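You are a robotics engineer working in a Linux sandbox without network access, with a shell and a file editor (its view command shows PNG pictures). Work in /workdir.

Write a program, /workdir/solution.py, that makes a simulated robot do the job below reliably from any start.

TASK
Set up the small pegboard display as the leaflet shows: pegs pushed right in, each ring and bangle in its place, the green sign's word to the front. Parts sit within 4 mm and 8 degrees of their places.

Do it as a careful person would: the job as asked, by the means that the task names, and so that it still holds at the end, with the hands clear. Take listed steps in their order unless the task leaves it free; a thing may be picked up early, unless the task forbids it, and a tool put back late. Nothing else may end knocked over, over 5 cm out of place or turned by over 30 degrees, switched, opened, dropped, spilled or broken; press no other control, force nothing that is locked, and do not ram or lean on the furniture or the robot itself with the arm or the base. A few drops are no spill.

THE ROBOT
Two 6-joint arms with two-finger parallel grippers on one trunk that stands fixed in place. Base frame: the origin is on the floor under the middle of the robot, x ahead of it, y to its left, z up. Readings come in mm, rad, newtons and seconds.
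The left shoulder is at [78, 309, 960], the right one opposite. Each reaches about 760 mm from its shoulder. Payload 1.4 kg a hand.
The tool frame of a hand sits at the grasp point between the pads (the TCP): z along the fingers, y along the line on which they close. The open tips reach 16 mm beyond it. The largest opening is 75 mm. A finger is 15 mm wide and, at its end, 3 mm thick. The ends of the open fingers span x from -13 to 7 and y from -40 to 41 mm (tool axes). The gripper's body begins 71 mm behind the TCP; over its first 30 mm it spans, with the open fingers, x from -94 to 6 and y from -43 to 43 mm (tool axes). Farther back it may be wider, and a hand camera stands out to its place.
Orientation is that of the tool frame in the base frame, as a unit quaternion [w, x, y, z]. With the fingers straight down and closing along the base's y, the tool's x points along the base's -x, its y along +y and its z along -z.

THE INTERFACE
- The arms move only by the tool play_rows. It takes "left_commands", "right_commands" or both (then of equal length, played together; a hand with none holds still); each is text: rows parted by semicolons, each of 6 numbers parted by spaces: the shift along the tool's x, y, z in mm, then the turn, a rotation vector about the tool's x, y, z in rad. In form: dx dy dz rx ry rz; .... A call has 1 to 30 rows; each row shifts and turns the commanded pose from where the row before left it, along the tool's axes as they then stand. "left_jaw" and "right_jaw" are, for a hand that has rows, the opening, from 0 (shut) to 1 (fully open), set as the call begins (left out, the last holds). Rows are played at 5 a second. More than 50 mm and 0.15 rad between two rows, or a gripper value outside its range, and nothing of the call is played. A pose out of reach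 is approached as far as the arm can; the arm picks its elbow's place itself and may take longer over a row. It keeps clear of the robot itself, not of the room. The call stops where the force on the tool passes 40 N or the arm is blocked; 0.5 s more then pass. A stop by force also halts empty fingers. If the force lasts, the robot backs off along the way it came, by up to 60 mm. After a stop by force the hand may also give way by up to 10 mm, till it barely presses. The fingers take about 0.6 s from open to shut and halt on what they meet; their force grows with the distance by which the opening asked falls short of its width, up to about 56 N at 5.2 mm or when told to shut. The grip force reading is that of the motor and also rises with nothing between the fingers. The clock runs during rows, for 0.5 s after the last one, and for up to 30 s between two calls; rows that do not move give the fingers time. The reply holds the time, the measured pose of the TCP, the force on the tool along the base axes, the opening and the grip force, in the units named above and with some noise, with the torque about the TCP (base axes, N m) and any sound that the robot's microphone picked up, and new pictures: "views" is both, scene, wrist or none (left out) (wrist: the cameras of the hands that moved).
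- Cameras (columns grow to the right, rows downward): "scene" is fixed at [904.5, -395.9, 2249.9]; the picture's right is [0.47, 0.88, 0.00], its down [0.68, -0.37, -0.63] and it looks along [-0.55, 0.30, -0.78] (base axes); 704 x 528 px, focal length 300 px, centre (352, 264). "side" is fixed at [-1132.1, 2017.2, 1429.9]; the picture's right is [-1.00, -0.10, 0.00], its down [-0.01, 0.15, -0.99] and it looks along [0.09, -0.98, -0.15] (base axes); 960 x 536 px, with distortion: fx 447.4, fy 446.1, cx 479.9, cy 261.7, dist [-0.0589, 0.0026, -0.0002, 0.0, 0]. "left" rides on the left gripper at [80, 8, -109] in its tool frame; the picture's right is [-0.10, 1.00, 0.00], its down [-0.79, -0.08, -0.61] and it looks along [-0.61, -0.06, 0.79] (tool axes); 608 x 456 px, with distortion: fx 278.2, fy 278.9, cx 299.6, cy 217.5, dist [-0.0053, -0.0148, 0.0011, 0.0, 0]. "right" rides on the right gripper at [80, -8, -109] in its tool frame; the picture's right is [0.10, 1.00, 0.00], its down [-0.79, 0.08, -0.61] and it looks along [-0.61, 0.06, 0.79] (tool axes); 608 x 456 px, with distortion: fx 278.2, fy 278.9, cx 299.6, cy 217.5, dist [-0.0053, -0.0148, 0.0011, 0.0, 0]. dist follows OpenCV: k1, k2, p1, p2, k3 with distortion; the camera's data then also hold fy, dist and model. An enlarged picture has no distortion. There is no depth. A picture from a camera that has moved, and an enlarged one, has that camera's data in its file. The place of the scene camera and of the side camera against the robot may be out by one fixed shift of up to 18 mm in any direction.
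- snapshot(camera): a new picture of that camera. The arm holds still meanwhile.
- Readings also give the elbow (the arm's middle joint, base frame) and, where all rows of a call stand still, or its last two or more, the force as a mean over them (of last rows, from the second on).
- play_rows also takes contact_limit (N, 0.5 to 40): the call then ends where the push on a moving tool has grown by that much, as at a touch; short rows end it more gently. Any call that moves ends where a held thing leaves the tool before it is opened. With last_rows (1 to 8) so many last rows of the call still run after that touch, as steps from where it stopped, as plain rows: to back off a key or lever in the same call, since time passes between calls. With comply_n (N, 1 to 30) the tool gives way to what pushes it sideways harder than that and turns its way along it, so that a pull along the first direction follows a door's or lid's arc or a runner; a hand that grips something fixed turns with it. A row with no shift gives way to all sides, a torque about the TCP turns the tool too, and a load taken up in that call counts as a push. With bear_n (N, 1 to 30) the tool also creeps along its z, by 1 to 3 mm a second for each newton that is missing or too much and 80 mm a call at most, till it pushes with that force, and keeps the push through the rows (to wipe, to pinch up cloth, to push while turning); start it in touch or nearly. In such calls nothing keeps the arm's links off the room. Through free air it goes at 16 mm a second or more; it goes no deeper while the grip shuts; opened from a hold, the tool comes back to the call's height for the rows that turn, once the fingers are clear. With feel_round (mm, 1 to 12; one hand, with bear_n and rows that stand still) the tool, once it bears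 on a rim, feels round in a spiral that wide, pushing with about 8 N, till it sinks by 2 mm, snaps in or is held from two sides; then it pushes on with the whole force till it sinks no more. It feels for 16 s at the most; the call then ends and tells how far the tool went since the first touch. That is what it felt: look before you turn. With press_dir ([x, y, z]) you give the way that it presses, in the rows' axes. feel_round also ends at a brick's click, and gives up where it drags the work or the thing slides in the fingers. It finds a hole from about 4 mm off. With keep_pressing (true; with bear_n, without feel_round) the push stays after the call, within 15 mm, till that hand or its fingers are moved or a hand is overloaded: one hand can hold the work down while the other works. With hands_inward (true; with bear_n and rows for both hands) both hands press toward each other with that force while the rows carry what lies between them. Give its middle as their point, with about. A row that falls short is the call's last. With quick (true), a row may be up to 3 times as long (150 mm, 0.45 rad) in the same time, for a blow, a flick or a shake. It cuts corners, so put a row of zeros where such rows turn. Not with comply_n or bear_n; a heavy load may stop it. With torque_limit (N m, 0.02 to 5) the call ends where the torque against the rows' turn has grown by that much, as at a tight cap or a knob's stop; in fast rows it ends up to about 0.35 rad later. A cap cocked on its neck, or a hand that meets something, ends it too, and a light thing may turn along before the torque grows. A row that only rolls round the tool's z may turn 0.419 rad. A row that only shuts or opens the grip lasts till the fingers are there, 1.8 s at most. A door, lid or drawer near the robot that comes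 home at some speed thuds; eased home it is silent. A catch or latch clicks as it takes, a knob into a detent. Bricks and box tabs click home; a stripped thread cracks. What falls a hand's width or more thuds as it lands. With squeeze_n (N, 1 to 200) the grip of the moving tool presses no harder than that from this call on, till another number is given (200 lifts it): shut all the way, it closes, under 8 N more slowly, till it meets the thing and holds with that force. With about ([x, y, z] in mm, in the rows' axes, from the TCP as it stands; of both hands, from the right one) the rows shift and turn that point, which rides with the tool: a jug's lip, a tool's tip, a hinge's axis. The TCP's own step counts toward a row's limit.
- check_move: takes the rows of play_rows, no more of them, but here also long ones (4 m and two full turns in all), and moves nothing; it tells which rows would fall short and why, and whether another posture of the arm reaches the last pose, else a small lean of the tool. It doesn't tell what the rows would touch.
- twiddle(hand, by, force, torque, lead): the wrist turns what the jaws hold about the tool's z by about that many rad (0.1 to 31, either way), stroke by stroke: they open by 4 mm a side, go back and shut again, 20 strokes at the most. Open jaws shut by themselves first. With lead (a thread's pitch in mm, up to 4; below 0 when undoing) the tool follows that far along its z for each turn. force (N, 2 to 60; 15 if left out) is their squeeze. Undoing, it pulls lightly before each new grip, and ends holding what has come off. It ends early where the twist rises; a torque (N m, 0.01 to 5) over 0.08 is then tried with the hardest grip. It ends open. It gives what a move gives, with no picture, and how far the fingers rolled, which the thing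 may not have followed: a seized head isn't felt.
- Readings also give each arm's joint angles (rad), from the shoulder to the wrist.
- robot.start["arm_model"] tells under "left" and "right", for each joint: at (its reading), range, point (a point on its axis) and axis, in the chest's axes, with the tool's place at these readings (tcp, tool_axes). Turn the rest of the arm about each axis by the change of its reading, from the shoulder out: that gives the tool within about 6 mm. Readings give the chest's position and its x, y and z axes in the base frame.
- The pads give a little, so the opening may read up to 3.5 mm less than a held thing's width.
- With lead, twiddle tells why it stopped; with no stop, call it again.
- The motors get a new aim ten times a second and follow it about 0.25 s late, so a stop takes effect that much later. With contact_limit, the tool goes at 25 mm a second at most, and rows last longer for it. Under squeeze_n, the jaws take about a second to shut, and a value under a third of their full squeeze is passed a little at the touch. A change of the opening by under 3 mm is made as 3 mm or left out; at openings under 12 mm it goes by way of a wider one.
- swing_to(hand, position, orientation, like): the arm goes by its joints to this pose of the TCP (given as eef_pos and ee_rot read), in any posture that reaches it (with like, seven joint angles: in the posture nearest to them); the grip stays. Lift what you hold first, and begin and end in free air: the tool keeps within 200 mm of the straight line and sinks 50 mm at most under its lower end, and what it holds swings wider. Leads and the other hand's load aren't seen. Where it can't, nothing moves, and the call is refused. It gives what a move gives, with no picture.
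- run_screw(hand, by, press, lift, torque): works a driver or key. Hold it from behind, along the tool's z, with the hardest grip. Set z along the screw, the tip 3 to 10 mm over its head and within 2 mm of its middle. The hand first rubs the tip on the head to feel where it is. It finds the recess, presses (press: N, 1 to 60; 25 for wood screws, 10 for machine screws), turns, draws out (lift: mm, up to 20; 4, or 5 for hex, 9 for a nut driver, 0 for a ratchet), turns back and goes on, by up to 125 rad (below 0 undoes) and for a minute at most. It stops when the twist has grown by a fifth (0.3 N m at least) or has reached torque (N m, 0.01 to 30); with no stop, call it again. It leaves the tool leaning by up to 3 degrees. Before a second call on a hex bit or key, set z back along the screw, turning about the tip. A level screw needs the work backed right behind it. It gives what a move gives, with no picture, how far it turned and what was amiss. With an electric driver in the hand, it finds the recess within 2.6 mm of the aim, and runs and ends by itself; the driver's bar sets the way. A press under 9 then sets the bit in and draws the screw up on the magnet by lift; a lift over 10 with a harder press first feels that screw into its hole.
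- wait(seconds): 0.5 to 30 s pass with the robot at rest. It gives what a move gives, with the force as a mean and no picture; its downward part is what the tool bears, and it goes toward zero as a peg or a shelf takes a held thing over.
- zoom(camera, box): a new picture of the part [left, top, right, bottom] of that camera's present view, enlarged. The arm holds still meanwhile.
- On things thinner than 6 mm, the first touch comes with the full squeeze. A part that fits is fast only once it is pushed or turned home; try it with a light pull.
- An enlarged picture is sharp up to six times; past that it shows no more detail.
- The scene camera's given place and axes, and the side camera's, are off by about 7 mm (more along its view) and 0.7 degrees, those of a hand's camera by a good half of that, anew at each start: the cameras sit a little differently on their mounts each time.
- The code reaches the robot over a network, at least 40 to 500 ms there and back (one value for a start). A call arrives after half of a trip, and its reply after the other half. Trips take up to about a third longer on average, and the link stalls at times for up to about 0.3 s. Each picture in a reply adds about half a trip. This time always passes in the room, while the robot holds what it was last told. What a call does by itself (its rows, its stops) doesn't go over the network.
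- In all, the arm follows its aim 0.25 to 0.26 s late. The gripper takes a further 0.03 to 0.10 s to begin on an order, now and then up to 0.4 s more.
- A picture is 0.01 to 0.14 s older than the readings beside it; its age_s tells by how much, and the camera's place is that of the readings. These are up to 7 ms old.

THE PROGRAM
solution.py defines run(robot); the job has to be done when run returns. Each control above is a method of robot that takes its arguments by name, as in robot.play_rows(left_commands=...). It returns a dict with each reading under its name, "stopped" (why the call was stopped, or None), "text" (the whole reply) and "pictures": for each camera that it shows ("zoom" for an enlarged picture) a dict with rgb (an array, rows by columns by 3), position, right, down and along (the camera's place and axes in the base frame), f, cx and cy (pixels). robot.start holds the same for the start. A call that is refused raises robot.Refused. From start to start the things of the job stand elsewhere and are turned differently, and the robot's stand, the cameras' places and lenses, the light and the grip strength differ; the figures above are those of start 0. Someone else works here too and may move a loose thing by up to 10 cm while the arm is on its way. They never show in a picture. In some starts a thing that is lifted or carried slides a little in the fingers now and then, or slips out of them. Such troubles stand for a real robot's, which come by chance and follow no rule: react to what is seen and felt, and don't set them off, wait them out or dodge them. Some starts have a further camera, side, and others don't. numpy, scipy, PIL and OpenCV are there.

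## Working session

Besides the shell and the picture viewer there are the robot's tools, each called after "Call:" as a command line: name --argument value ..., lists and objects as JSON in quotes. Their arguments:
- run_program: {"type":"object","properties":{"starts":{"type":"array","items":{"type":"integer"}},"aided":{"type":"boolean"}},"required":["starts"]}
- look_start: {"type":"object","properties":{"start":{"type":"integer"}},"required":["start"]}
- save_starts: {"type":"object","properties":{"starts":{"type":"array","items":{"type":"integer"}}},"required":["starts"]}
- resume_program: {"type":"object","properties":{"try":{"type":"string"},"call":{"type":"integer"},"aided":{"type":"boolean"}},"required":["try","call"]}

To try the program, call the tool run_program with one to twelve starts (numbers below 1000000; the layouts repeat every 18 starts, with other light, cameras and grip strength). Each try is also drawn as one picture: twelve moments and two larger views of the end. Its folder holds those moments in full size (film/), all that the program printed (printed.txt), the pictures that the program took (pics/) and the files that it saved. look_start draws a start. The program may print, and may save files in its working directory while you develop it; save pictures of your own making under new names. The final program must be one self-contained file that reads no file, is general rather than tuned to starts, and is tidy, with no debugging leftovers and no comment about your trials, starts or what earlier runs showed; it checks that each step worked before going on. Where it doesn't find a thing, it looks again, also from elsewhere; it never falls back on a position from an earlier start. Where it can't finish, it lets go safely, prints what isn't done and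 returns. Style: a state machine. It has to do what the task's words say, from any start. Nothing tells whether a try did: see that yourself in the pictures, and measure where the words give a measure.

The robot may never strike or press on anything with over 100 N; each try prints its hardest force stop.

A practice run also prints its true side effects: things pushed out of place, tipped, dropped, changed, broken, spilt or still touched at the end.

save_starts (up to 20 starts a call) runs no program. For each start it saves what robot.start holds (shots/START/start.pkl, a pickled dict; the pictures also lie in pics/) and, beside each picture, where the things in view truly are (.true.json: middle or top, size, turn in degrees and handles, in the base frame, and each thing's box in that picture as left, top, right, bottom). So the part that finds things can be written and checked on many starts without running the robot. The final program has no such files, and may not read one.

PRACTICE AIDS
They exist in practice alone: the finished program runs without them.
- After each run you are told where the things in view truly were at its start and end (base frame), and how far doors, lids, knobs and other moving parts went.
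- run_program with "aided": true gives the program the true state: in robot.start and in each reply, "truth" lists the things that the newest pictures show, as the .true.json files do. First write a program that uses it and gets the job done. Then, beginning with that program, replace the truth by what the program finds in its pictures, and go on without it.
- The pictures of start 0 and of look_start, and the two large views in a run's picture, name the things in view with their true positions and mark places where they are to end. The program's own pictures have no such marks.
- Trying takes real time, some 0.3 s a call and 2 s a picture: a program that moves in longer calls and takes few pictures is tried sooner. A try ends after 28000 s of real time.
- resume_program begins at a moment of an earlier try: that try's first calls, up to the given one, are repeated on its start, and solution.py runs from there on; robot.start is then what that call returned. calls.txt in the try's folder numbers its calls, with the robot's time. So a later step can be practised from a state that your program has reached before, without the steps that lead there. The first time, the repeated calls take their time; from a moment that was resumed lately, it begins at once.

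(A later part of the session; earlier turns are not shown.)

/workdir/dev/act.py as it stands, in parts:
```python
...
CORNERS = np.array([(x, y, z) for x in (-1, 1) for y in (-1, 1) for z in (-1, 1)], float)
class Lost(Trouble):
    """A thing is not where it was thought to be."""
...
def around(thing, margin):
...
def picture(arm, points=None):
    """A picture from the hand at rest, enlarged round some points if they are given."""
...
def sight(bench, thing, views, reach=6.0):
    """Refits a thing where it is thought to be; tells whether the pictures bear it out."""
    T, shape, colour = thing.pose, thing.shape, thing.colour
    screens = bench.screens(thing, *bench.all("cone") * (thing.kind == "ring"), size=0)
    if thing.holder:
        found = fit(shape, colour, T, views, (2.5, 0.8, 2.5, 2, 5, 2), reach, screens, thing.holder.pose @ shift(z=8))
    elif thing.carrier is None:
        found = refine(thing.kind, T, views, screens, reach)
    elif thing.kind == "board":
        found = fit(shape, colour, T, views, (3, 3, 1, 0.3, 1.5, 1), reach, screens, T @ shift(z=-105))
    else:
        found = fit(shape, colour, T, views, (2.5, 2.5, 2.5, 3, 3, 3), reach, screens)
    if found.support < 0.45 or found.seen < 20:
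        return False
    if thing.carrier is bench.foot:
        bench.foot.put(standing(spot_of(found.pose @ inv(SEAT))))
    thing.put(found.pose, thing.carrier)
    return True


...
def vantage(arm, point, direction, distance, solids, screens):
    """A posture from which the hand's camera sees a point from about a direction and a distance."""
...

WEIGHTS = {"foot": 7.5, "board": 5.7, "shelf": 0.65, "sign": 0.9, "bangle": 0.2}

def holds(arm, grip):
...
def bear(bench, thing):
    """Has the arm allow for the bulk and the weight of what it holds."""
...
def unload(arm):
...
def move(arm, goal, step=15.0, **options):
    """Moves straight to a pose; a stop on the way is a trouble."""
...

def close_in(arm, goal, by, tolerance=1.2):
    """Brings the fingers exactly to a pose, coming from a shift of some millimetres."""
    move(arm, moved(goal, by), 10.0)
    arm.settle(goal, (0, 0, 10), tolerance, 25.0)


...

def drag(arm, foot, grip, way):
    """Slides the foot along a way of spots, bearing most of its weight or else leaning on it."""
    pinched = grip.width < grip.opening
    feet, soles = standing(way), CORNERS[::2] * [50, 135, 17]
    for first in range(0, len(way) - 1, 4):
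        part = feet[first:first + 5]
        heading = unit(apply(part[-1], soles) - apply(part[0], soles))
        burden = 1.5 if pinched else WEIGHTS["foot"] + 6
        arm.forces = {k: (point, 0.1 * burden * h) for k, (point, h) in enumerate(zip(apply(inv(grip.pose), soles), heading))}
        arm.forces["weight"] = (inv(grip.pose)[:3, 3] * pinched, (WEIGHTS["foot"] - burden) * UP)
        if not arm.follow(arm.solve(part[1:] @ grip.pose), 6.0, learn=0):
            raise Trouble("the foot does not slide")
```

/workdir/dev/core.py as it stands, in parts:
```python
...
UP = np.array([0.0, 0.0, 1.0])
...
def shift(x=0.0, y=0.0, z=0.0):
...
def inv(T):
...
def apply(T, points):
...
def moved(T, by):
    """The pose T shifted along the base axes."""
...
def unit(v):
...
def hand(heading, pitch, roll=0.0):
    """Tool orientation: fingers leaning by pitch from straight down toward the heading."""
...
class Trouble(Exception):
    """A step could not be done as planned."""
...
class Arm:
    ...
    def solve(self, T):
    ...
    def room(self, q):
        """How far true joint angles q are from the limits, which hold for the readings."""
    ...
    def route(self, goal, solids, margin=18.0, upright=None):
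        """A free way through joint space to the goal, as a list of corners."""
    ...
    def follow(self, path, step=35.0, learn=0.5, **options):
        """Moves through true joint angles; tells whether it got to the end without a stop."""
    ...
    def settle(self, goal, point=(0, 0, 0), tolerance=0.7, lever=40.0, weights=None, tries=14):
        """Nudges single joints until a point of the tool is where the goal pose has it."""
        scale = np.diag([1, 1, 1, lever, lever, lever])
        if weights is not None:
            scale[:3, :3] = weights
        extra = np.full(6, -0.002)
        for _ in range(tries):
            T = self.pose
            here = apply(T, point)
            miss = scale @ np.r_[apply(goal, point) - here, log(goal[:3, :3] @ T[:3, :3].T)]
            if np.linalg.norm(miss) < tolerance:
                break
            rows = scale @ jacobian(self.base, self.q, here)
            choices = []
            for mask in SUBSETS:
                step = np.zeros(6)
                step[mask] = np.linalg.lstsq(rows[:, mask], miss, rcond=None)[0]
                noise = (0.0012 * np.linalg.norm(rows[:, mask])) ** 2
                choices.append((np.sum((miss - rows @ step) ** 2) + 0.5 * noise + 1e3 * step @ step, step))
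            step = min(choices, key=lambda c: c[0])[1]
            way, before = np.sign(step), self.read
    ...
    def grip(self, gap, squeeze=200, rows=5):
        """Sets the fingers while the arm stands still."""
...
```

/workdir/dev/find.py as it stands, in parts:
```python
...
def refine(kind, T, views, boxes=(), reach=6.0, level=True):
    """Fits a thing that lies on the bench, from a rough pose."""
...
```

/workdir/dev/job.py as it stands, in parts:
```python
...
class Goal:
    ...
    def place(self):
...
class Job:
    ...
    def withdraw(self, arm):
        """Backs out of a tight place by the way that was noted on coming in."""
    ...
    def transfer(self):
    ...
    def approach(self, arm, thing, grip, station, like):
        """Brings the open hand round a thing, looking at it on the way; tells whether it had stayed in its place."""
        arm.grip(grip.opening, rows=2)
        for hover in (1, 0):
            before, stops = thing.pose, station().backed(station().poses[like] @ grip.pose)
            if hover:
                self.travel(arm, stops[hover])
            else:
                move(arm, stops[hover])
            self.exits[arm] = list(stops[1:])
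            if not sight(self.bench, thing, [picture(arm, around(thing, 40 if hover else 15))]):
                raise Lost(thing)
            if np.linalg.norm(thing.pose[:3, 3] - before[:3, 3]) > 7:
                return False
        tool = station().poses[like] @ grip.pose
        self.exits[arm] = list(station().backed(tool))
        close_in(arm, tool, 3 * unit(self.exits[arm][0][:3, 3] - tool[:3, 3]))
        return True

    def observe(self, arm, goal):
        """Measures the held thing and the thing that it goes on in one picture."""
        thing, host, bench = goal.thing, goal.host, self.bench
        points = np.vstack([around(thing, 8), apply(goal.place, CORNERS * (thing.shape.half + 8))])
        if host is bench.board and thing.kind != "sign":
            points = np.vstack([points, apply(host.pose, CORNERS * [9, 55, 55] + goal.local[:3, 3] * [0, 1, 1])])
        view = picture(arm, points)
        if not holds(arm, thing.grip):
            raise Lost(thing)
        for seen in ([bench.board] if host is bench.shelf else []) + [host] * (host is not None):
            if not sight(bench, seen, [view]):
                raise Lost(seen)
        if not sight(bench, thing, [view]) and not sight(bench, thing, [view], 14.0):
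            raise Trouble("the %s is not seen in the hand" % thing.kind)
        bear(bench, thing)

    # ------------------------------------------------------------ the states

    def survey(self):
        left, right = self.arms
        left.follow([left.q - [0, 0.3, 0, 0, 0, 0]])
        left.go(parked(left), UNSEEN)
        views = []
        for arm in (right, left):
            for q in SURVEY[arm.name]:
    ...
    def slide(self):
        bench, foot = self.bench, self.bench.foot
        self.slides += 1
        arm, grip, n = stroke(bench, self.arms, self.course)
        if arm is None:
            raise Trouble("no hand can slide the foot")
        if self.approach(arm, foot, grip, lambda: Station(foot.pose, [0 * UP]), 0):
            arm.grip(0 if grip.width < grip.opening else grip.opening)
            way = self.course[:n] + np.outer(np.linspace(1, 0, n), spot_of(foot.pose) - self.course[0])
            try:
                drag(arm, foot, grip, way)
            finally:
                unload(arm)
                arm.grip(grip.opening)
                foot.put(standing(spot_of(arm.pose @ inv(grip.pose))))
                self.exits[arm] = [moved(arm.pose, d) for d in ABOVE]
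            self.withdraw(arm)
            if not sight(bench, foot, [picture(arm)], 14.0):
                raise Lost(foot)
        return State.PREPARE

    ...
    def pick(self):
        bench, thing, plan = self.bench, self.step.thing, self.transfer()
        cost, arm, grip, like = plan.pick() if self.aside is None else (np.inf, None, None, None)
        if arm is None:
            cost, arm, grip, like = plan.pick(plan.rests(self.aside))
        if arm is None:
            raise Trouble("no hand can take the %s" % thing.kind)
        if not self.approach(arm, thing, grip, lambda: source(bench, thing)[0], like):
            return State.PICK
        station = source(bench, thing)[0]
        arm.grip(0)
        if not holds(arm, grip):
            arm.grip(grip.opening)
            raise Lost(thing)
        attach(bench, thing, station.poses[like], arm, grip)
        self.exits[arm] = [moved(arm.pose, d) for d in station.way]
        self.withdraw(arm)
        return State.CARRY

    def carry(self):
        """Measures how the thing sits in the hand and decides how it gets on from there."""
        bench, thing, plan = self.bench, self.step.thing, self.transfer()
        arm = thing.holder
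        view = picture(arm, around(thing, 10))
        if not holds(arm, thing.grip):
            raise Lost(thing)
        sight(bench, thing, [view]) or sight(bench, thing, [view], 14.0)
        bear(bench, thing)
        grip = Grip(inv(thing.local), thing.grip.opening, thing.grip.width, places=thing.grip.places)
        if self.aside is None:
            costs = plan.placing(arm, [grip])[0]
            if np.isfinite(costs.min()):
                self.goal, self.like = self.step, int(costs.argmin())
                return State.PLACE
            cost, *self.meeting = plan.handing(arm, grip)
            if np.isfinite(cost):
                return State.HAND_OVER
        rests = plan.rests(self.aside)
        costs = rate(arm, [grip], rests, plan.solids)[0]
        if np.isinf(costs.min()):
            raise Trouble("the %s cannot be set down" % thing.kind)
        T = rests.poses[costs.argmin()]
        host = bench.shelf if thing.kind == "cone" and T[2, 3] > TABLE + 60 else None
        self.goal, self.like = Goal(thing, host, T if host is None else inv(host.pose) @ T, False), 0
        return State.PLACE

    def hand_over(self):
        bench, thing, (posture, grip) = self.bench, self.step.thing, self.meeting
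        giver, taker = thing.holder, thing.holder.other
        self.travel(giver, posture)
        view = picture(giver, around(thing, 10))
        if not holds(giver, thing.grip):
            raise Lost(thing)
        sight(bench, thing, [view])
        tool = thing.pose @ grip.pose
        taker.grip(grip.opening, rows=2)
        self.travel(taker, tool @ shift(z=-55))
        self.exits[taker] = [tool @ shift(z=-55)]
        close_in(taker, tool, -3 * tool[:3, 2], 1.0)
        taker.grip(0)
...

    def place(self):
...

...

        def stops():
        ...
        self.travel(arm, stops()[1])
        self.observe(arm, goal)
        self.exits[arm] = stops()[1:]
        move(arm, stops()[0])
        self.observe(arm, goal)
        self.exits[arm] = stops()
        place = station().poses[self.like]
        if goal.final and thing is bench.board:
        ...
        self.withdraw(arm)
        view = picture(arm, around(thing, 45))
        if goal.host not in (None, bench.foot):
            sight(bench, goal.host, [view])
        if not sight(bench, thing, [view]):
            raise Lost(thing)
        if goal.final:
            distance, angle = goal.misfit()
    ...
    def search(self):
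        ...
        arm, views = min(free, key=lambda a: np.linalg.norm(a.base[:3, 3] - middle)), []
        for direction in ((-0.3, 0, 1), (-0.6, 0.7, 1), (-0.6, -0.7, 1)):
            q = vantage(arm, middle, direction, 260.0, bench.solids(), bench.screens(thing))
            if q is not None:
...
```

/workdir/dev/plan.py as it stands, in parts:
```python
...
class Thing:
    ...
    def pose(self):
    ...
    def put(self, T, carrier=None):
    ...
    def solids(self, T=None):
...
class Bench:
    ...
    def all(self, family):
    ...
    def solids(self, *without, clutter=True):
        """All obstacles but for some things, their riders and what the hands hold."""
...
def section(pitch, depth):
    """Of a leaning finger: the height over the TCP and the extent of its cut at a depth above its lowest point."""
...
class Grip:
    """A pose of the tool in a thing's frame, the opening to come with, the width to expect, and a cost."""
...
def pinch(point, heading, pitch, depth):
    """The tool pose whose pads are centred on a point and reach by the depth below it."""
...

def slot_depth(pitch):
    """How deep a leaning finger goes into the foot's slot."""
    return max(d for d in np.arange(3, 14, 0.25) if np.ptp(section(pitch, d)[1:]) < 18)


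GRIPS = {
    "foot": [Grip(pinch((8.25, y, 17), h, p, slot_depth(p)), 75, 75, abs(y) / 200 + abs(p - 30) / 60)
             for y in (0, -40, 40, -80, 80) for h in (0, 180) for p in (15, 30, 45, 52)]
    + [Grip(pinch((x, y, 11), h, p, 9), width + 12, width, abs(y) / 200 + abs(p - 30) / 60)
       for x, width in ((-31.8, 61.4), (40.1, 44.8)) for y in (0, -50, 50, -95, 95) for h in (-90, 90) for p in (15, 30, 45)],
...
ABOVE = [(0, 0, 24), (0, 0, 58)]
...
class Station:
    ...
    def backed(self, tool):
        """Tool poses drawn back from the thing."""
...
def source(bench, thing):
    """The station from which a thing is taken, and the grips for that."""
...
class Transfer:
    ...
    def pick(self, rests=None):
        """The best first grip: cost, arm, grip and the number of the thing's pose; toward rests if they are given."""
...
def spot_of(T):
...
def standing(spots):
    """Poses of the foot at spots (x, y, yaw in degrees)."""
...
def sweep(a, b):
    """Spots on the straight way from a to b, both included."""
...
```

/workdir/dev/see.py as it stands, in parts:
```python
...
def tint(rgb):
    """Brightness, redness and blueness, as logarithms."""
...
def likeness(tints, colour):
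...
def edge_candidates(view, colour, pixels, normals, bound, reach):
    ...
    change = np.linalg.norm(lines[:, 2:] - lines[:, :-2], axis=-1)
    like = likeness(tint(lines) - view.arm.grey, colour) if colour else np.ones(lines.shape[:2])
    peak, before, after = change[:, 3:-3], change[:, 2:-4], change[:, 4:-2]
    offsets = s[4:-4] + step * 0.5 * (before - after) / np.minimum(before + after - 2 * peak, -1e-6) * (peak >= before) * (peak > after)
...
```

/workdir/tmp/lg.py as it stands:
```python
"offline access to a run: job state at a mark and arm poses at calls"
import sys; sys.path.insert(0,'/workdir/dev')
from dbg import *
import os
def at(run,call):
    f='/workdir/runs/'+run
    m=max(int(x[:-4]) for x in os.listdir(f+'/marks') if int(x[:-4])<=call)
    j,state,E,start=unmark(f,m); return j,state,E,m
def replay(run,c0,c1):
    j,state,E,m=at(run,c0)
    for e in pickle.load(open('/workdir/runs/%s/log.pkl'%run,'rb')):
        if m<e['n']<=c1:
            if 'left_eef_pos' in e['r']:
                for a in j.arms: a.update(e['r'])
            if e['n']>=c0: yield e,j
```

```bash
cd /workdir; python - <<'EOF'
s=open('dev/see.py').read()
s=s.replace("""    like = likeness(tint(lines) - view.arm.grey, colour) if colour else np.ones(lines.shape[:2])
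""","""    like = np.maximum(likeness(tint(lines) - view.arm.grey, colour), 0.7 * (colour == "board") * (lines.min(-1) > 215))
""")
open('dev/see.py','w').write(s)

s=open('dev/plan.py').read()
s=s.replace('''def slot_depth(pitch):
    """How deep a leaning finger goes into the foot's slot."""
    return max(d for d in np.arange(3, 14, 0.25) if np.ptp(section(pitch, d)[1:]) < 18)
''','''def slot_depth(pitch):
    """How deep a leaning finger goes into the foot's slot before it comes near the walls."""
    return max(d for d in np.arange(3, 10, 0.25) if np.ptp(section(pitch, d)[1:]) < 15.2)
''')
open('dev/plan.py','w').write(s)

s=open('dev/core.py').read()
s=s.replace('''        extra = np.full(6, -0.002)
        for _ in range(tries):''','''        extra, misses = np.full(6, -0.002), []
        for _ in range(tries):''')
s=s.replace('''            if np.linalg.norm(miss) < tolerance:
                break
''','''            misses.append(np.linalg.norm(miss))
            if misses[-1] < tolerance or (len(misses) > 4 and min(misses[-4:]) > max(0.8 * misses[-5], 2.0)):
                break
''')
open('dev/core.py','w').write(s)

s=open('dev/act.py').read()
a=s.index('def drag(')
s=s[:a]+'''def drag(bench, arm, grip, way):
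    """Slides the foot along a way of spots, bearing most of its weight or else leaning on it.

    The aim runs ahead of the foot by what the pictures show it to lag."""
    foot, pinched, ahead = bench.foot, grip.width < grip.opening, np.zeros(3)
    burden, soles = 1.5 if pinched else WEIGHTS["foot"] + 6, CORNERS[::2] * [50, 135, 17]
    arm.forces = {"weight": (inv(grip.pose)[:3, 3] * pinched, (WEIGHTS["foot"] - burden) * UP)}
    arm.grip(0 if pinched else grip.opening)
    aim = spot_of(foot.pose)
    for spot in list(way[4:-2:4]) + [way[-1]] * 4:
        headings = unit(apply(standing(spot), soles) - apply(foot.pose, soles))
        for k, (sole, heading) in enumerate(zip(apply(inv(grip.pose), soles), headings)):
            arm.forces[k] = (sole, 0.1 * burden * heading)
        path = arm.solve(standing(sweep(aim, spot + ahead)[1:]) @ grip.pose)
        if arm.room(path).min() < -0.02 or not arm.follow(path, 6.0, learn=0):
            return
        aim = spot + ahead
        foot.put(standing((spot_of(arm.pose @ inv(grip.pose)) + spot) / 2))
        if not sight(bench, foot, [picture(arm)], 16.0):
            raise Lost(foot)
        lag = spot - spot_of(foot.pose)
        lag[2] = (lag[2] + 180) % 360 - 180
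        if np.any(np.abs(lag) > [20, 20, 14]) or (spot is way[-1] or np.all(spot == way[-1])) and np.all(np.abs(lag) < [3, 6, 1.5]):
            return
        ahead = np.clip(ahead + 0.9 * lag, [-15, -15, -10], [15, 15, 10])
'''
s=s.replace('''def close_in(arm, goal, by, tolerance=1.2):
    """Brings the fingers exactly to a pose, coming from a shift of some millimetres."""
    move(arm, moved(goal, by), 10.0)
    arm.settle(goal, (0, 0, 10), tolerance, 25.0)
''','''def close_in(arm, goal, by, tolerance=1.2):
    """Brings the fingers exactly to a pose, coming from a shift of some millimetres."""
    move(arm, moved(goal, by), 10.0)
    arm.settle(goal, (0, 0, 10), tolerance, 25.0)
''')
open('dev/act.py','w').write(s)

s=open('dev/job.py').read()
s=s.replace('''        close_in(arm, tool, 3 * unit(self.exits[arm][0][:3, 3] - tool[:3, 3]))
        return True
''','''        back = unit(self.exits[arm][0][:3, 3] - tool[:3, 3])
        if thing.kind == "foot":
            close_in(arm, moved(tool, 8 * back), 2 * back)
            move(arm, tool, 4.0, learn=0)
        else:
            close_in(arm, tool, 3 * back)
        return True
''')
s=s.replace('''            arm.grip(0 if grip.width < grip.opening else grip.opening)
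            way = self.course[:n] + np.outer(np.linspace(1, 0, n), spot_of(foot.pose) - self.course[0])
            try:
                drag(arm, foot, grip, way)
            finally:
                unload(arm)
                arm.grip(grip.opening)
                foot.put(standing(spot_of(arm.pose @ inv(grip.pose))))
                self.exits[arm] = [moved(arm.pose, d) for d in ABOVE]
            self.withdraw(arm)
            if not sight(bench, foot, [picture(arm)], 14.0):
''','''            try:
                drag(bench, arm, grip, self.course[:n])
            finally:
                unload(arm)
                arm.grip(grip.opening)
                self.exits[arm] = [moved(arm.pose, 30 * UP)]
            self.withdraw(arm)
            if not sight(bench, foot, [picture(arm)]):
''')
open('dev/job.py','w').write(s)
EOF
python -c "
import sys; sys.path.insert(0,'dev')
from plan import *
print([ (p,slot_depth(p)) for p in(15,30,45,52)])"
```

```text
[(15, np.float64(6.75)), (30, np.float64(6.75)), (45, np.float64(7.5)), (52, np.float64(7.25))]
```

Call:
resume_program --try "033_start11" --call 76 --aided true

```text
start 11: the program ran to its end; ended at 283 s after 77 calls; force stops 0; side effects: show board is still touched; picture: runs/035_start11/film.png
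truly, at the start (base frame, mm): display foot middle [450.0, 3.0, 757.0], turned -82.0 degrees; small pegboard middle [411.0, 299.0, 865.0], turned -1.0 degrees; display peg middle [274.0, 115.0, 759.0], turned -80.0 degrees; display peg middle [281.0, 77.0, 759.0], turned -80.0 degrees; display peg middle [287.0, 42.0, 759.0], turned -80.0 degrees; display peg middle [293.0, 6.0, 759.0], turned -80.0 degrees; display peg middle [299.0, -29.0, 759.0], turned -80.0 degrees; display peg middle [305.0, -65.0, 759.0], turned -80.0 degrees; ring shelf middle [329.0, 209.0, 748.0], turned 176.0 degrees; ring cone middle [557.0, -225.0, 764.0], turned -105.0 degrees; wide band ring middle [506.0, -228.0, 744.0], turned -66.0 degrees; ring cone middle [440.0, -259.0, 764.0], turned -94.0 degrees; wide band ring middle [421.0, -189.0, 744.0], turned -80.0 degrees; resin bangle middle [321.0, -277.0, 748.0], turned -101.0 degrees; resin bangle middle [210.0, -152.0, 748.0], turned -103.0 degrees; resin bangle middle [209.0, -289.0, 748.0], turned -86.0 degrees
truly, at the end (base frame, mm): display foot middle [498.0, 8.0, 757.0], turned -75.0 degrees; small pegboard middle [485.0, -12.0, 921.0], turned -74.0 degrees; display peg middle [274.0, 115.0, 759.0], turned -80.0 degrees; display peg middle [281.0, 77.0, 759.0], turned -80.0 degrees; display peg middle [287.0, 42.0, 759.0], turned -80.0 degrees; display peg middle [293.0, 6.0, 759.0], turned -80.0 degrees; display peg middle [299.0, -29.0, 759.0], turned -80.0 degrees; display peg middle [305.0, -65.0, 759.0], turned -80.0 degrees; ring shelf middle [329.0, 209.0, 748.0], turned 176.0 degrees; ring cone middle [557.0, -225.0, 764.0], turned -105.0 degrees; wide band ring middle [506.0, -228.0, 744.0], turned -66.0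 degrees; ring cone middle [440.0, -259.0, 764.0], turned -94.0 degrees; wide band ring middle [421.0, -189.0, 744.0], turned -80.0 degrees; resin bangle middle [321.0, -277.0, 748.0], turned -101.0 degrees; resin bangle middle [210.0, -152.0, 748.0], turned -103.0 degrees; resin bangle middle [209.0, -289.0, 748.0], turned -86.0 degrees
slide: the foot is not where it was
place: the foot is not where it was
```

```bash
cd /workdir/runs/035_start11; cat log.txt | cut -c1-200; python ../../tmp/mont.py ../../tmp/m.png 3 .66 $(ls s0*.jpg | tail -n +3)
```

```text
[76] PREPARE  1s
[76] SLIDE board 4s
[80]   sight foot   sup 0.97 n 227 d [-0.2  1.6  0.3] [-0.1 -0.1  0. ] err [ 0.1  1.8 -0.6]
[83]   sight foot   sup 0.98 n 214 d [ 0.2  0.6 -0.1] [ 0.   0.  -0.1] err [ 0.3  2.4 -0.7]
[86]   settle 0.54 in 2
[91]   sight foot   sup 0.75 n 208 d [-6.8 20.4 -2.3] [ 0.1  0.2 -1.9] err [ 2.2 -7.4 -2.3]
[94]   sight foot   sup 0.74 n 199 d [-5.9 20.9 -2.4] [ 0.2  0.2 -3.1] err [  4.5 -17.6  -2.4]
[97]   sight foot   sup 0.65 n 201 d [-6.  19.3 -2.1] [ 0.3  0.1 -4.8] err [  6.2 -23.7  -2.1]
[100]   sight foot   sup 0.70 n 204 d [-9.7 25.  -1.7] [ 0.4  0.2 -6.7] err [  3.8 -15.9  -1.7]
[103]   sight foot  FAILED sup 0.16 n 206 d [ 1.4 12.6 -0.4] [-0.  -0.1 -2.8] err [ 16.9 -28.7  -0.4]
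[104]   TROUBLE the foot is not where it was ['slide', 'drag']
[104]   foot [484.16 -54.49  17.86] goal [476.   -35.65  12.  ]
[104] RECOVER board 45s
[105] SEARCH board 47s
[111] CHOOSE board 59s
[111] PREPARE board 59s
[111] SLIDE board 62s
[115]   sight foot   sup 0.96 n 226 d [ 1.   0.3 -1.2] [-0.2 -0.1 -0.3] err [ 0.6  1.7 -0.2]
[118]   sight foot   sup 0.98 n 210 d [-0.1  0.4 -0.5] [-0.1  0.   0. ] err [ 0.5  2.1 -0.7]
[122]   settle 1.18 in 3
[127]   sight foot   sup 0.67 n 207 d [-6.5  7.7 -2.2] [ 0.2  0.1 -2.1] err [  8.8 -34.1  -2.2]
[130]   sight foot   sup 0.83 n 195 d [ 0.1 15.4 -1.1] [0.1 0.4 0.5] err [  5.7 -16.4  -1.1]
[134]   sight foot   sup 0.80 n 201 d [-0.4  0.5  0.2] [-0.1 -0.  -0.2] err [  5.3 -15.9  -0.9]
[134]   foot [491.6  -18.22  13.67] goal [484.   -41.25  12.  ]
[134] PREPARE board 93s
[134] CHOOSE board 94s
[134] PICK board 94s
[139]   sight board   sup 0.70 n 40 d [ 0.4  0.3 -0.3] [-0.2 -0.  -0.4] err [ 1.   0.5 -0. ]
[142]   sight board   sup 0.81 n 31 d [0.3 0.1 0. ] [ 0.1 -0.   0.1] err [1.3 0.6 0. ]
[145]   settle 0.77 in 2
[146]   grip left 17.8
[148]   by left 2
[148] CARRY board 111s
[150]   sight board held FAILED sup 0.42 n 200 d [-0.6  0.8  0.5] [-0.4 -0.   0. ] err [ 2.3  1.1 -0.2]
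[150]   sight board held FAILED sup 0.41 n 197 d [0.2 0.8 0.8] [-0.7  0.5 -0. ] err [ 2.1  1.1 -1. ]
[150] PLACE board 114s
[153]   sight foot  FAILED sup 0.00 n 0 d [0. 0. 0.] [0. 0. 0.] err [  5.3 -15.9  -0.9]
[153]   TROUBLE the foot is not where it was ['place', 'observe']
```

View /workdir/tmp/m.png

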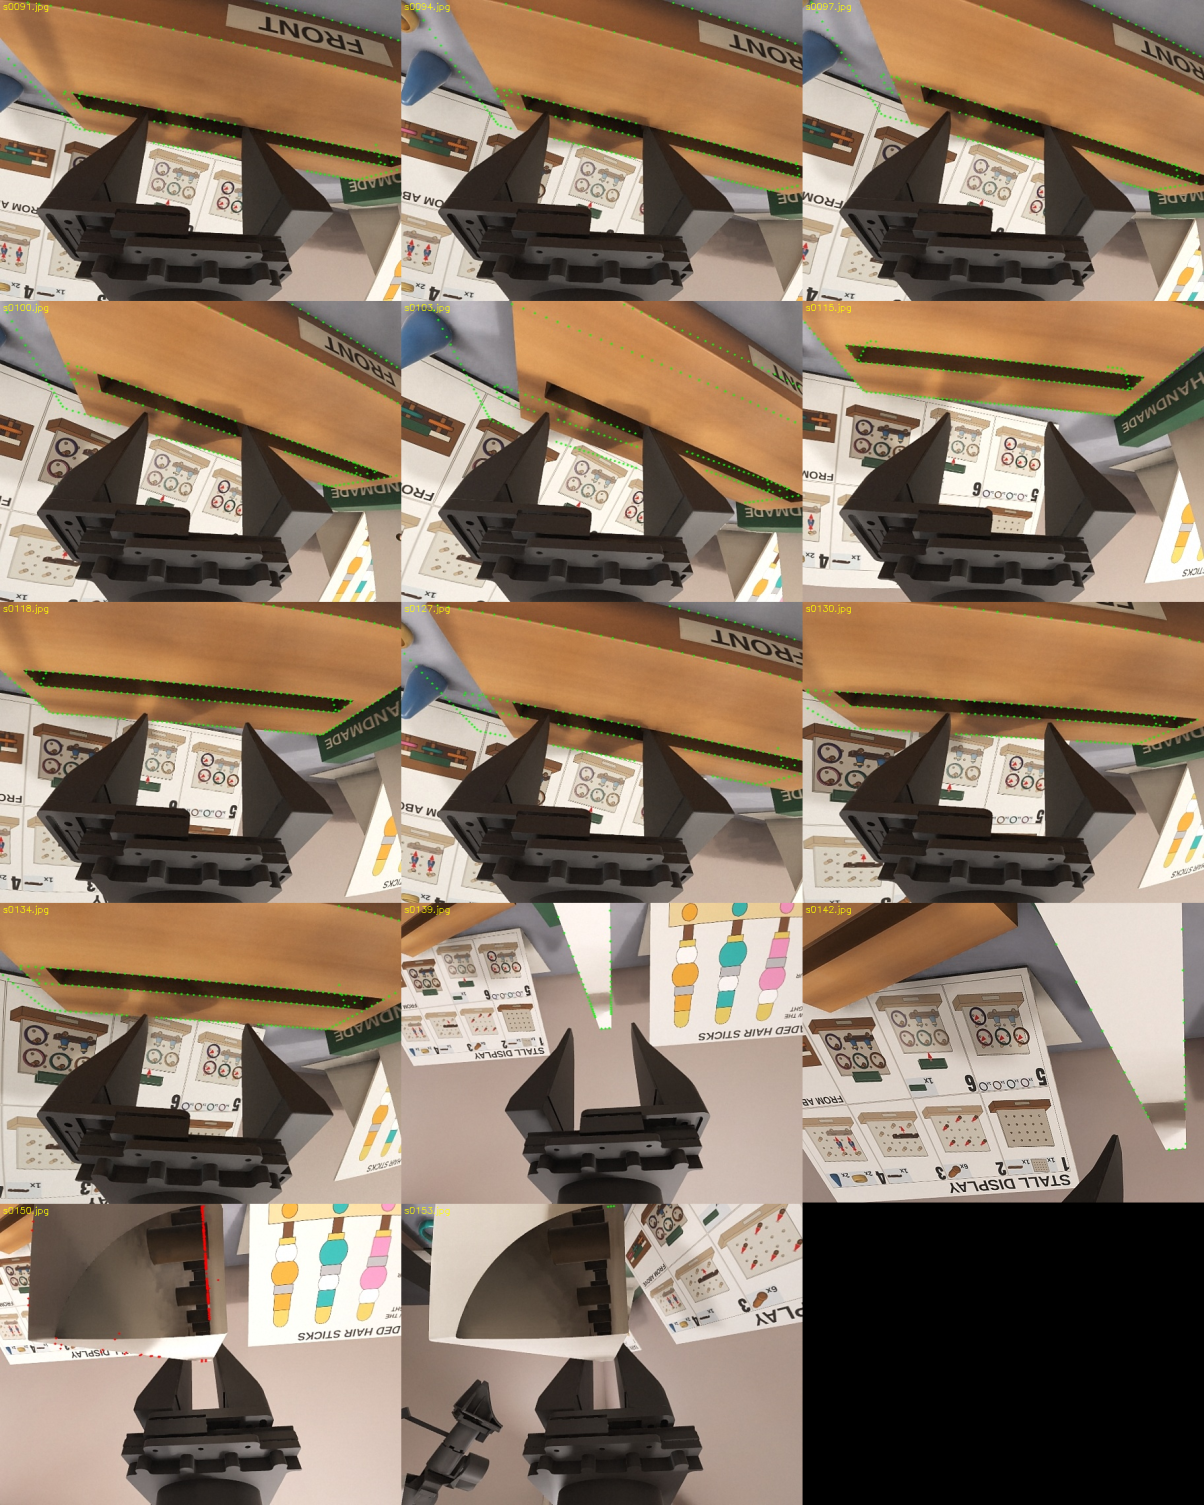

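```bash
cd /workdir; python - <<'EOF'
s=open('dev/plan.py').read()
s=s.replace('''    "foot": [Grip(pinch((8.25, y, 17), h, p, slot_depth(p)), 75, 75, abs(y) / 200 + abs(p - 30) / 60)
             for y in (0, -40, 40, -80, 80) for h in (0, 180) for p in (15, 30, 45, 52)]
''','''    "foot": [Grip(pinch((8.25, y, 17), h, p, slot_depth(p)), 34, 19.3, 0.6 + abs(p - 30) / 60)
             for y in (-140.3, 140.3) for h in (0, 180) for p in (0, 15, 30, 45, 52)]
''')
open('dev/plan.py','w').write(s)

s=open('dev/act.py').read()
a=s.index('def drag(')
s=s[:a]+'''def drag(arm, foot, grip, way):
    """Slides the pinched foot along a way of spots. The arm bears part of its weight and makes up for the friction."""
    soles, ahead, aim = CORNERS[::2] * [50, 135, 17], np.zeros(3), spot_of(foot.pose)
    local = inv(arm.pose) @ foot.pose
    lift = 3.0 if abs(grip.pose[1, 3]) > 60 else 5.0
    shares = np.maximum(WEIGHTS["foot"] - lift * (1 + soles[:, 1] * grip.pose[1, 3] / 135 ** 2), 0) / 4
    for k, spot in enumerate(list(way[4:-2:4]) + [way[-1]] * 3):
        headings = unit(apply(standing(spot), soles) - apply(foot.pose, soles))
        arm.forces = dict(enumerate(zip(apply(local, soles), FRICTION * shares[:, None] * headings)))
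        arm.forces["weight"] = (np.array([0, 0, 12.0]), lift * UP)
        path = arm.solve(standing(sweep(aim, spot + ahead)[1:]) @ inv(local))
        if arm.room(path).min() < -0.02 or not arm.follow(path, 6.0, learn=0):
            return
        aim = spot + ahead
        foot.put(standing(spot_of(arm.pose @ local)))
        lag = spot - spot_of(foot.pose)
        lag[2] = (lag[2] + 180) % 360 - 180
        if not holds(arm, grip) or np.any(np.abs(lag) > [35, 35, 14]):
            return
        if np.all(spot == way[-1]) and np.all(np.abs(lag) < [3, 4, 1.2]):
            return
        ahead = np.clip(ahead + 0.8 * lag, [-20, -20, -10], [20, 20, 10])
'''
s=s.replace("    for k, spot in enumerate(list(way[4:-2:4]) + [way[-1]] * 3):","    for spot in list(way[4:-2:4]) + [way[-1]] * 3:")
s=s.replace('''WEIGHTS = {''','''FRICTION = 0.42
WEIGHTS = {''')
s=s.replace('''        found = refine(thing.kind, T, views, screens, reach)
''','''        found = refine(thing.kind, T, views, screens, reach)
        if found.support < 0.88 and shape.half[1] > 60:
            slid = [refine(thing.kind, found.pose @ shift(y=y), views, screens, reach) for y in (-30, -20, -10, 10, 20, 30)]
            found = max([found] + slid, key=lambda f: f.support + 0.05 * (f is found))
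''')
open('dev/act.py','w').write(s)

s=open('dev/job.py').read()
s=s.replace('''            try:
                drag(bench, arm, grip, self.course[:n])
            finally:
                unload(arm)
                arm.grip(grip.opening)
                self.exits[arm] = [moved(arm.pose, 30 * UP)]
            self.withdraw(arm)
            if not sight(bench, foot, [picture(arm)]):
''','''            arm.grip(0)
            if holds(arm, grip):
                drag(arm, foot, grip, self.course[:n])
            unload(arm)
            arm.grip(grip.opening)
            self.exits[arm] = [moved(arm.pose, d) for d in ABOVE]
            self.withdraw(arm)
            if not sight(bench, foot, [picture(arm)], 14.0):
''')
a=s.index('    def observe('); b=s.index('    # ------------------------------------------------------------ the states')
s=s[:a]+'''    def watchers(self, arm, goal):
        """The hands whose cameras show a thing at its place; the other hand is brought there if it is needed."""
        if not goal.final or goal.thing.kind not in ("board", "sign"):
            return [arm]
        point = apply(goal.place, (0, 0, -60) if goal.thing.kind == "board" else (0, 0, -30))
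        direction = goal.place[:3, :3] @ (-1, 0.4 * arm.other.sign, 0.5 if goal.thing.kind == "board" else 0.1)
        q = vantage(arm.other, point, direction, 290.0, self.bench.solids(), [])
        if q is None:
            raise Trouble("the other hand cannot see the %s" % goal.thing.kind)
        arm.other.go(q, self.bench.solids())
        return [arm.other] + [arm] * (goal.thing.kind == "sign")

    def observe(self, viewer, goal):
        """Measures a thing near its place and the thing that it goes on, both in one picture."""
        thing, host, bench = goal.thing, goal.host, self.bench
        points = np.vstack([around(thing, 8), apply(goal.place, CORNERS * (thing.shape.half + 8))])
        if host is bench.board:
            points = np.vstack([points, apply(host.pose, CORNERS * [9, 55, 55] + goal.local[:3, 3] * [0, 1, 1])])
        view = picture(viewer, points)
        if thing.holder and not holds(thing.holder, thing.grip):
            raise Lost(thing)
        if host is bench.shelf:
            sight(bench, bench.board, [view])
        if host is not None and not sight(bench, host, [view]):
            raise Lost(host)
        if not sight(bench, thing, [view]) and not sight(bench, thing, [view], 14.0):
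            raise Lost(thing)
        if thing.holder:
            bear(bench, thing)

'''+s[b:]
s=s.replace('''        view = picture(arm, around(thing, 10))
        if not holds(arm, thing.grip):
            raise Lost(thing)
        sight(bench, thing, [view]) or sight(bench, thing, [view], 14.0)
        bear(bench, thing)
''','''        self.inspect_hand(thing)
''')
s=s.replace('''        view = picture(giver, around(thing, 10))
        if not holds(giver, thing.grip):
            raise Lost(thing)
        sight(bench, thing, [view])
''','''        self.inspect_hand(thing)
''')
s=s.replace('''    def watchers(self''','''    def inspect_hand(self, thing):
        """Measures how a thing sits in the hand. The board is too near the hand's camera for that."""
        view = picture(thing.holder, around(thing, 10))
        if not holds(thing.holder, thing.grip):
            raise Lost(thing)
        if thing is not self.bench.board and not sight(self.bench, thing, [view]):
            sight(self.bench, thing, [view], 14.0)
        bear(self.bench, thing)

    def watchers(self''')
s=s.replace('''        self.observe(arm, goal)
        self.exits[arm] = stops()[1:]
        move(arm, stops()[0])
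        self.observe(arm, goal)
        self.exits[arm] = stops()
''','''        viewers = self.watchers(arm, goal)
        self.observe(viewers[0], goal)
        self.exits[arm] = stops()[1:]
        move(arm, stops()[0])
        for viewer in viewers:
            self.observe(viewer, goal)
        self.exits[arm] = stops()
''')
s=s.replace('''        view = picture(arm, around(thing, 45))
        if goal.host not in (None, bench.foot):
            sight(bench, goal.host, [view])
        if not sight(bench, thing, [view]):
            raise Lost(thing)
''','''        self.observe(viewers[0], goal)
''')
s=s.replace('''        for direction in ((-0.3, 0, 1), (-0.6, 0.7, 1), (-0.6, -0.7, 1)):
''','''        rise = 0.4 if thing is bench.board else 1
        for direction in ((-0.3, 0, 1), (-0.6, -0.7, rise), (-0.6, 0.7, rise), (0, -1, rise)):
''')
open('dev/job.py','w').write(s)
EOF
```

```text
(no output)
```

Call:
resume_program --try "033_start11" --call 76 --aided true

```text
start 11: the program ran to its end; ended at 275 s after 69 calls; force stops 0; side effects: show board is still touched; picture: runs/036_start11/film.png
truly, at the start (base frame, mm): display foot middle [450.0, 3.0, 757.0], turned -82.0 degrees; small pegboard middle [411.0, 299.0, 865.0], turned -1.0 degrees; display peg middle [274.0, 115.0, 759.0], turned -80.0 degrees; display peg middle [281.0, 77.0, 759.0], turned -80.0 degrees; display peg middle [287.0, 42.0, 759.0], turned -80.0 degrees; display peg middle [293.0, 6.0, 759.0], turned -80.0 degrees; display peg middle [299.0, -29.0, 759.0], turned -80.0 degrees; display peg middle [305.0, -65.0, 759.0], turned -80.0 degrees; ring shelf middle [329.0, 209.0, 748.0], turned 176.0 degrees; ring cone middle [557.0, -225.0,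 764.0], turned -105.0 degrees; wide band ring middle [506.0, -228.0, 744.0], turned -66.0 degrees; ring cone middle [440.0, -259.0, 764.0], turned -94.0 degrees; wide band ring middle [421.0, -189.0, 744.0], turned -80.0 degrees; resin bangle middle [321.0, -277.0, 748.0], turned -101.0 degrees; resin bangle middle [210.0, -152.0, 748.0], turned -103.0 degrees; resin bangle middle [209.0, -289.0, 748.0], turned -86.0 degrees
truly, at the end (base frame, mm): display foot middle [433.0, -54.0, 757.0], turned -75.0 degrees; small pegboard middle [442.0, -53.0, 864.0], turned -75.0 degrees; display peg middle [274.0, 115.0, 759.0], turned -80.0 degrees; display peg middle [281.0, 77.0, 759.0], turned -80.0 degrees; display peg middle [287.0, 42.0, 759.0], turned -80.0 degrees; display peg middle [293.0, 6.0, 759.0], turned -80.0 degrees; display peg middle [299.0, -29.0, 759.0], turned -80.0 degrees; display peg middle [305.0, -65.0, 759.0], turned -80.0 degrees; ring shelf middle [329.0, 209.0, 748.0], turned 176.0 degrees; ring cone middle [557.0, -225.0, 764.0], turned -105.0 degrees; wide band ring middle [506.0, -228.0, 744.0], turned -66.0 degrees; ring cone middle [440.0, -259.0, 764.0], turned -94.0 degrees; wide band ring middle [379.0, -206.0, 744.0], turned -101.0 degrees; resin bangle middle [321.0, -277.0, 748.0], turned -101.0 degrees; resin bangle middle [210.0, -152.0, 748.0], turned -103.0 degrees; resin bangle middle [209.0, -289.0, 748.0], turned -86.0 degrees
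pick: the left arm was stopped
recover: the left arm was stopped
```

```bash
cd /workdir/runs/036_start11; cat log.txt | cut -c1-330; python ../../tmp/mont.py ../../tmp/m.png 3 .66 $(ls s0*.jpg | tail -n 6)
```

```text
[76] PREPARE  1s
[76] SLIDE board 4s
[80]   sight foot   sup 0.99 n 223 d [ 0.  -1.7 -1.1] [-0.1 -0.2 -0.3] err [ 0.5 -1.5 -2. ]
[83]   sight foot   sup 1.00 n 211 d [ 0.7 -0.6  0.5] [ 0.1 -0.1  0.1] err [ 1.2 -2.1 -1.5]
[85]   settle 0.51 in 1
[87]   grip left 61.2
[94]   sight foot   sup 1.00 n 206 d [ 1.1  0.2 -1.7] [-0.1  0.2  0.1] err [ 0.2 -2.6 -1.7]
[94]   foot [475.01 -35.43  12.05] goal [476.   -35.65  12.  ]
[94] PREPARE board 27s
[94] CHOOSE board 28s
[94] PICK board 28s
[98]   sight board   sup 0.71 n 42 d [-29.7   1.9  -0.2] [-0.1 -0.  -0.3] err [-29.1   1.3   0. ]
[101]   sight board   sup 0.45 n 31 d [-29.7   1.7   0.3] [ 0.1 -0.   0.1] err [-28.8   1.4   0.2]
[106]   settle 0.53 in 4
[107]   grip left 17.8
[109]   by left 2
[109] CARRY board 44s
[111] PLACE board 47s
[115]   sight foot   sup 0.97 n 153 d [ 0.5  5.7 -0.1] [ 0.2 -0.2  0.4] err [ 0.5  3.1 -1.8]
[115]   sight board held  sup 0.94 n 298 d [ 0.8  0.6 -2.4] [-0.4  0.2 -0.2] err [ 0.6  1.2 -1.1]
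[118]   sight foot   sup 1.00 n 167 d [-0.1 -1.2 -0.1] [0.2 0.  0.3] err [ 0.4  1.9 -1.9]
[118]   sight board held  sup 0.97 n 357 d [-0.2 -1.2  0.5] [ 0.2 -0.1 -0.1] err [ 0.5  1.2 -1.4]
[121]   settle 1.33 in 2
[138]   sight foot   sup 0.99 n 157 d [-6.2  4.6 -0. ] [ 0.2 -0.   0.9] err [ 1.   1.3 -1.9]
[138]   sight board   sup 0.97 n 375 d [-1.3 -0.5  0.8] [-0.2 -0.1 -0.3] err [ 0.7  1.2 -1.6]
[138]   misfit 1.2 mm 0.3 deg
[138] CHOOSE board 109s
[138] PICK peg 109s
[143]   sight peg   sup 1.00 n 27 d [-0.3  1.9  0.1] [ 0.  -0.   1.4] err [-0.   1.6  0.1]
[144]   ! left stopped in row 11 (left hand): the arm was blocked (hand on something outside); the commanded pose is now the measured one stops so far: 1 stopped in row 11 (left hand): the arm was blocked (hand on something outside); the commanded pose is now the measured one
[144]   TROUBLE the left arm was stopped ['pick', 'approach', 'move']
[144] RECOVER peg 129s
[145]   ! left stopped in row 14 (left hand): the arm was blocked (hand on something outside); the commanded pose is now the measured one stops so far: 2 stopped in row 14 (left hand): the arm was blocked (hand on something outside); the commanded pose is now the measured one
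[145]   TROUBLE the left arm was stopped ['recover', 'withdraw', 'move']
```

View /workdir/tmp/m.png

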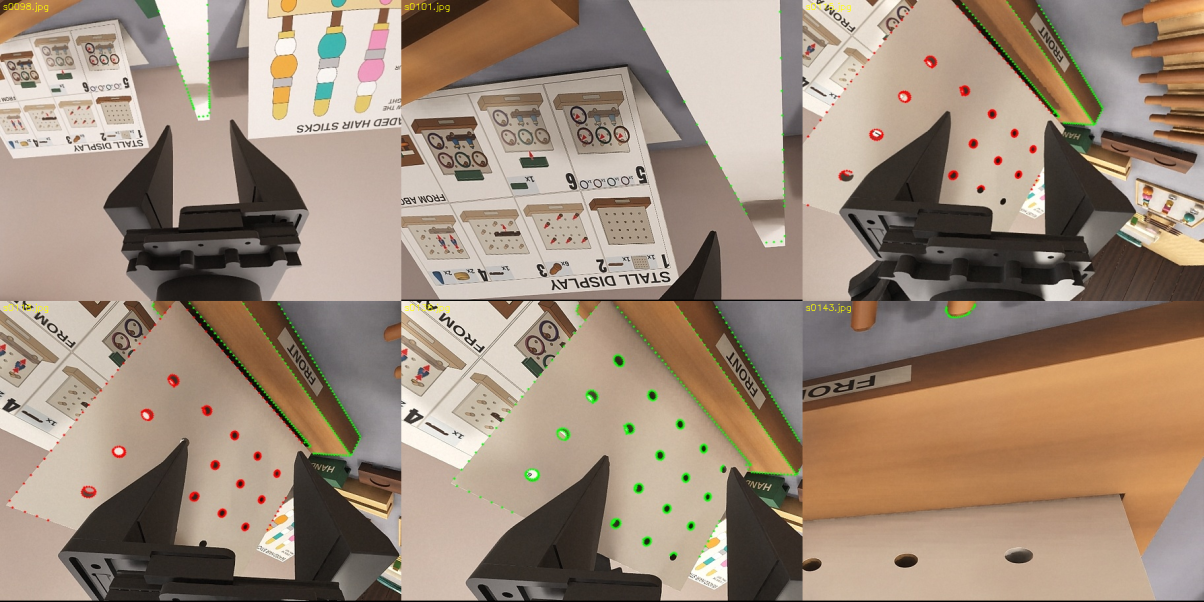

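```bash
cd /workdir/tmp; cat > t5.py <<'EOF'
from lg import *
for e,j in replay('036_start11',138,145):
    a=j.arms[0]; kw=e['kw']
    print(e['n'],e['name'],{k:(len(v.split(';')) if isinstance(v,str) else v) for k,v in kw.items()},a.pose[:3,3],a.pose[:3,2],a.q,a.force,e['r']['stopped'])
j,s,E,m=at('036_start11',138)
print([ (p.pose[:3,3]) for p in j.bench.all('peg')])
j.step=j.steps[1]; c,arm,g,k=j.transfer().pick(); st=source(j.bench,j.step.thing)[0]; T=st.backed(st.poses[k]@g.pose); print(arm.name,T[:,:3,3],T[0,:3,2],arm.solve(T))
print(arm.route(arm.solve(T[1]),j.bench.solids()))
EOF
python t5.py
```

```text
139 play_rows {'squeeze_n': 200, 'left_jaw': 0.29333333333333333, 'left_commands': 3} [461.64  -9.6  988.44] [ 0.16 -0.67 -0.73] [-0.53  0.56  1.2   0.81  2.1   0.62] [ 3.11 -1.06  1.16] None
140 play_rows {'right_commands': 16} [461.59  -9.46 988.81] [ 0.16 -0.67 -0.73] [-0.53  0.56  1.21  0.81  2.1   0.62] [ 3.1 -1.1  0. ] None
141 play_rows {'left_commands': 21} [364.36 -94.27 916.12] [ 0.29 -0.27 -0.92] [-0.85  0.64  1.28  0.82  1.54 -0.9 ] [-2.5 -4.2 24.7] None
142 play_rows {'left_commands': 14} [367.73 -99.67 923.17] [ 0.32 -0.3  -0.9 ] [-0.85  0.63  1.29  0.79  1.53 -0.91] [-5.61  0.8  12.38] None
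143 zoom {'camera': 1, 'box': [384, 0, 608, 167]} [367.73 -99.67 923.17] [ 0.32 -0.3  -0.9 ] [-0.85  0.63  1.29  0.79  1.53 -0.91] [-5.61  0.8  12.38] None
144 play_rows {'left_commands': 14} [ 371.86 -103.34  925.13] [ 0.36 -0.32 -0.88] [-0.86  0.6   1.34  0.71  1.51 -0.93] [-2.1  0.1  4.2] stopped in row 11 (left hand): the arm was blocked (hand on something outside); the commanded pose is now the measured one
145 play_rows {'left_commands': 16} [ 371.84 -104.61  926.6 ] [ 0.35 -0.32 -0.88] [-0.85  0.61  1.32  0.74  1.52 -0.94] [ 0.1 -1.3  3.4] stopped in row 14 (left hand): the arm was blocked (hand on something outside); the commanded pose is now the measured one
[array([287.09, -33.79, 758.95]), array([282.05,   1.9 , 758.99]), array([271.76,  73.36, 759.02]), array([276.9 ,  37.74, 758.93]), array([292.37, -69.44, 759.09]), array([266.34, 111.1 , 758.91])]
left [[315.89 -29.53 791.95]
 [315.89 -29.53 825.95]] [ 0.  0. -1.] [[-0.81  0.83  1.43  0.89  1.58 -0.96]
 [-0.81  0.78  1.38  0.99  1.58 -0.96]]
[array([-0.51,  0.43,  1.12,  0.92,  2.07,  0.24]), array([-0.57,  0.42,  1.16,  1.13,  1.77,  0.05]), array([-0.63,  0.46,  1.55,  1.28,  1.66, -0.38]), array([-0.55,  0.51,  1.05,  0.77,  1.6 , -0.74]), array([-0.35,  0.36,  1.23,  1.25,  1.94, -1.15]), array([-0.81,  0.78,  1.38,  0.99,  1.58, -0.96])]
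```

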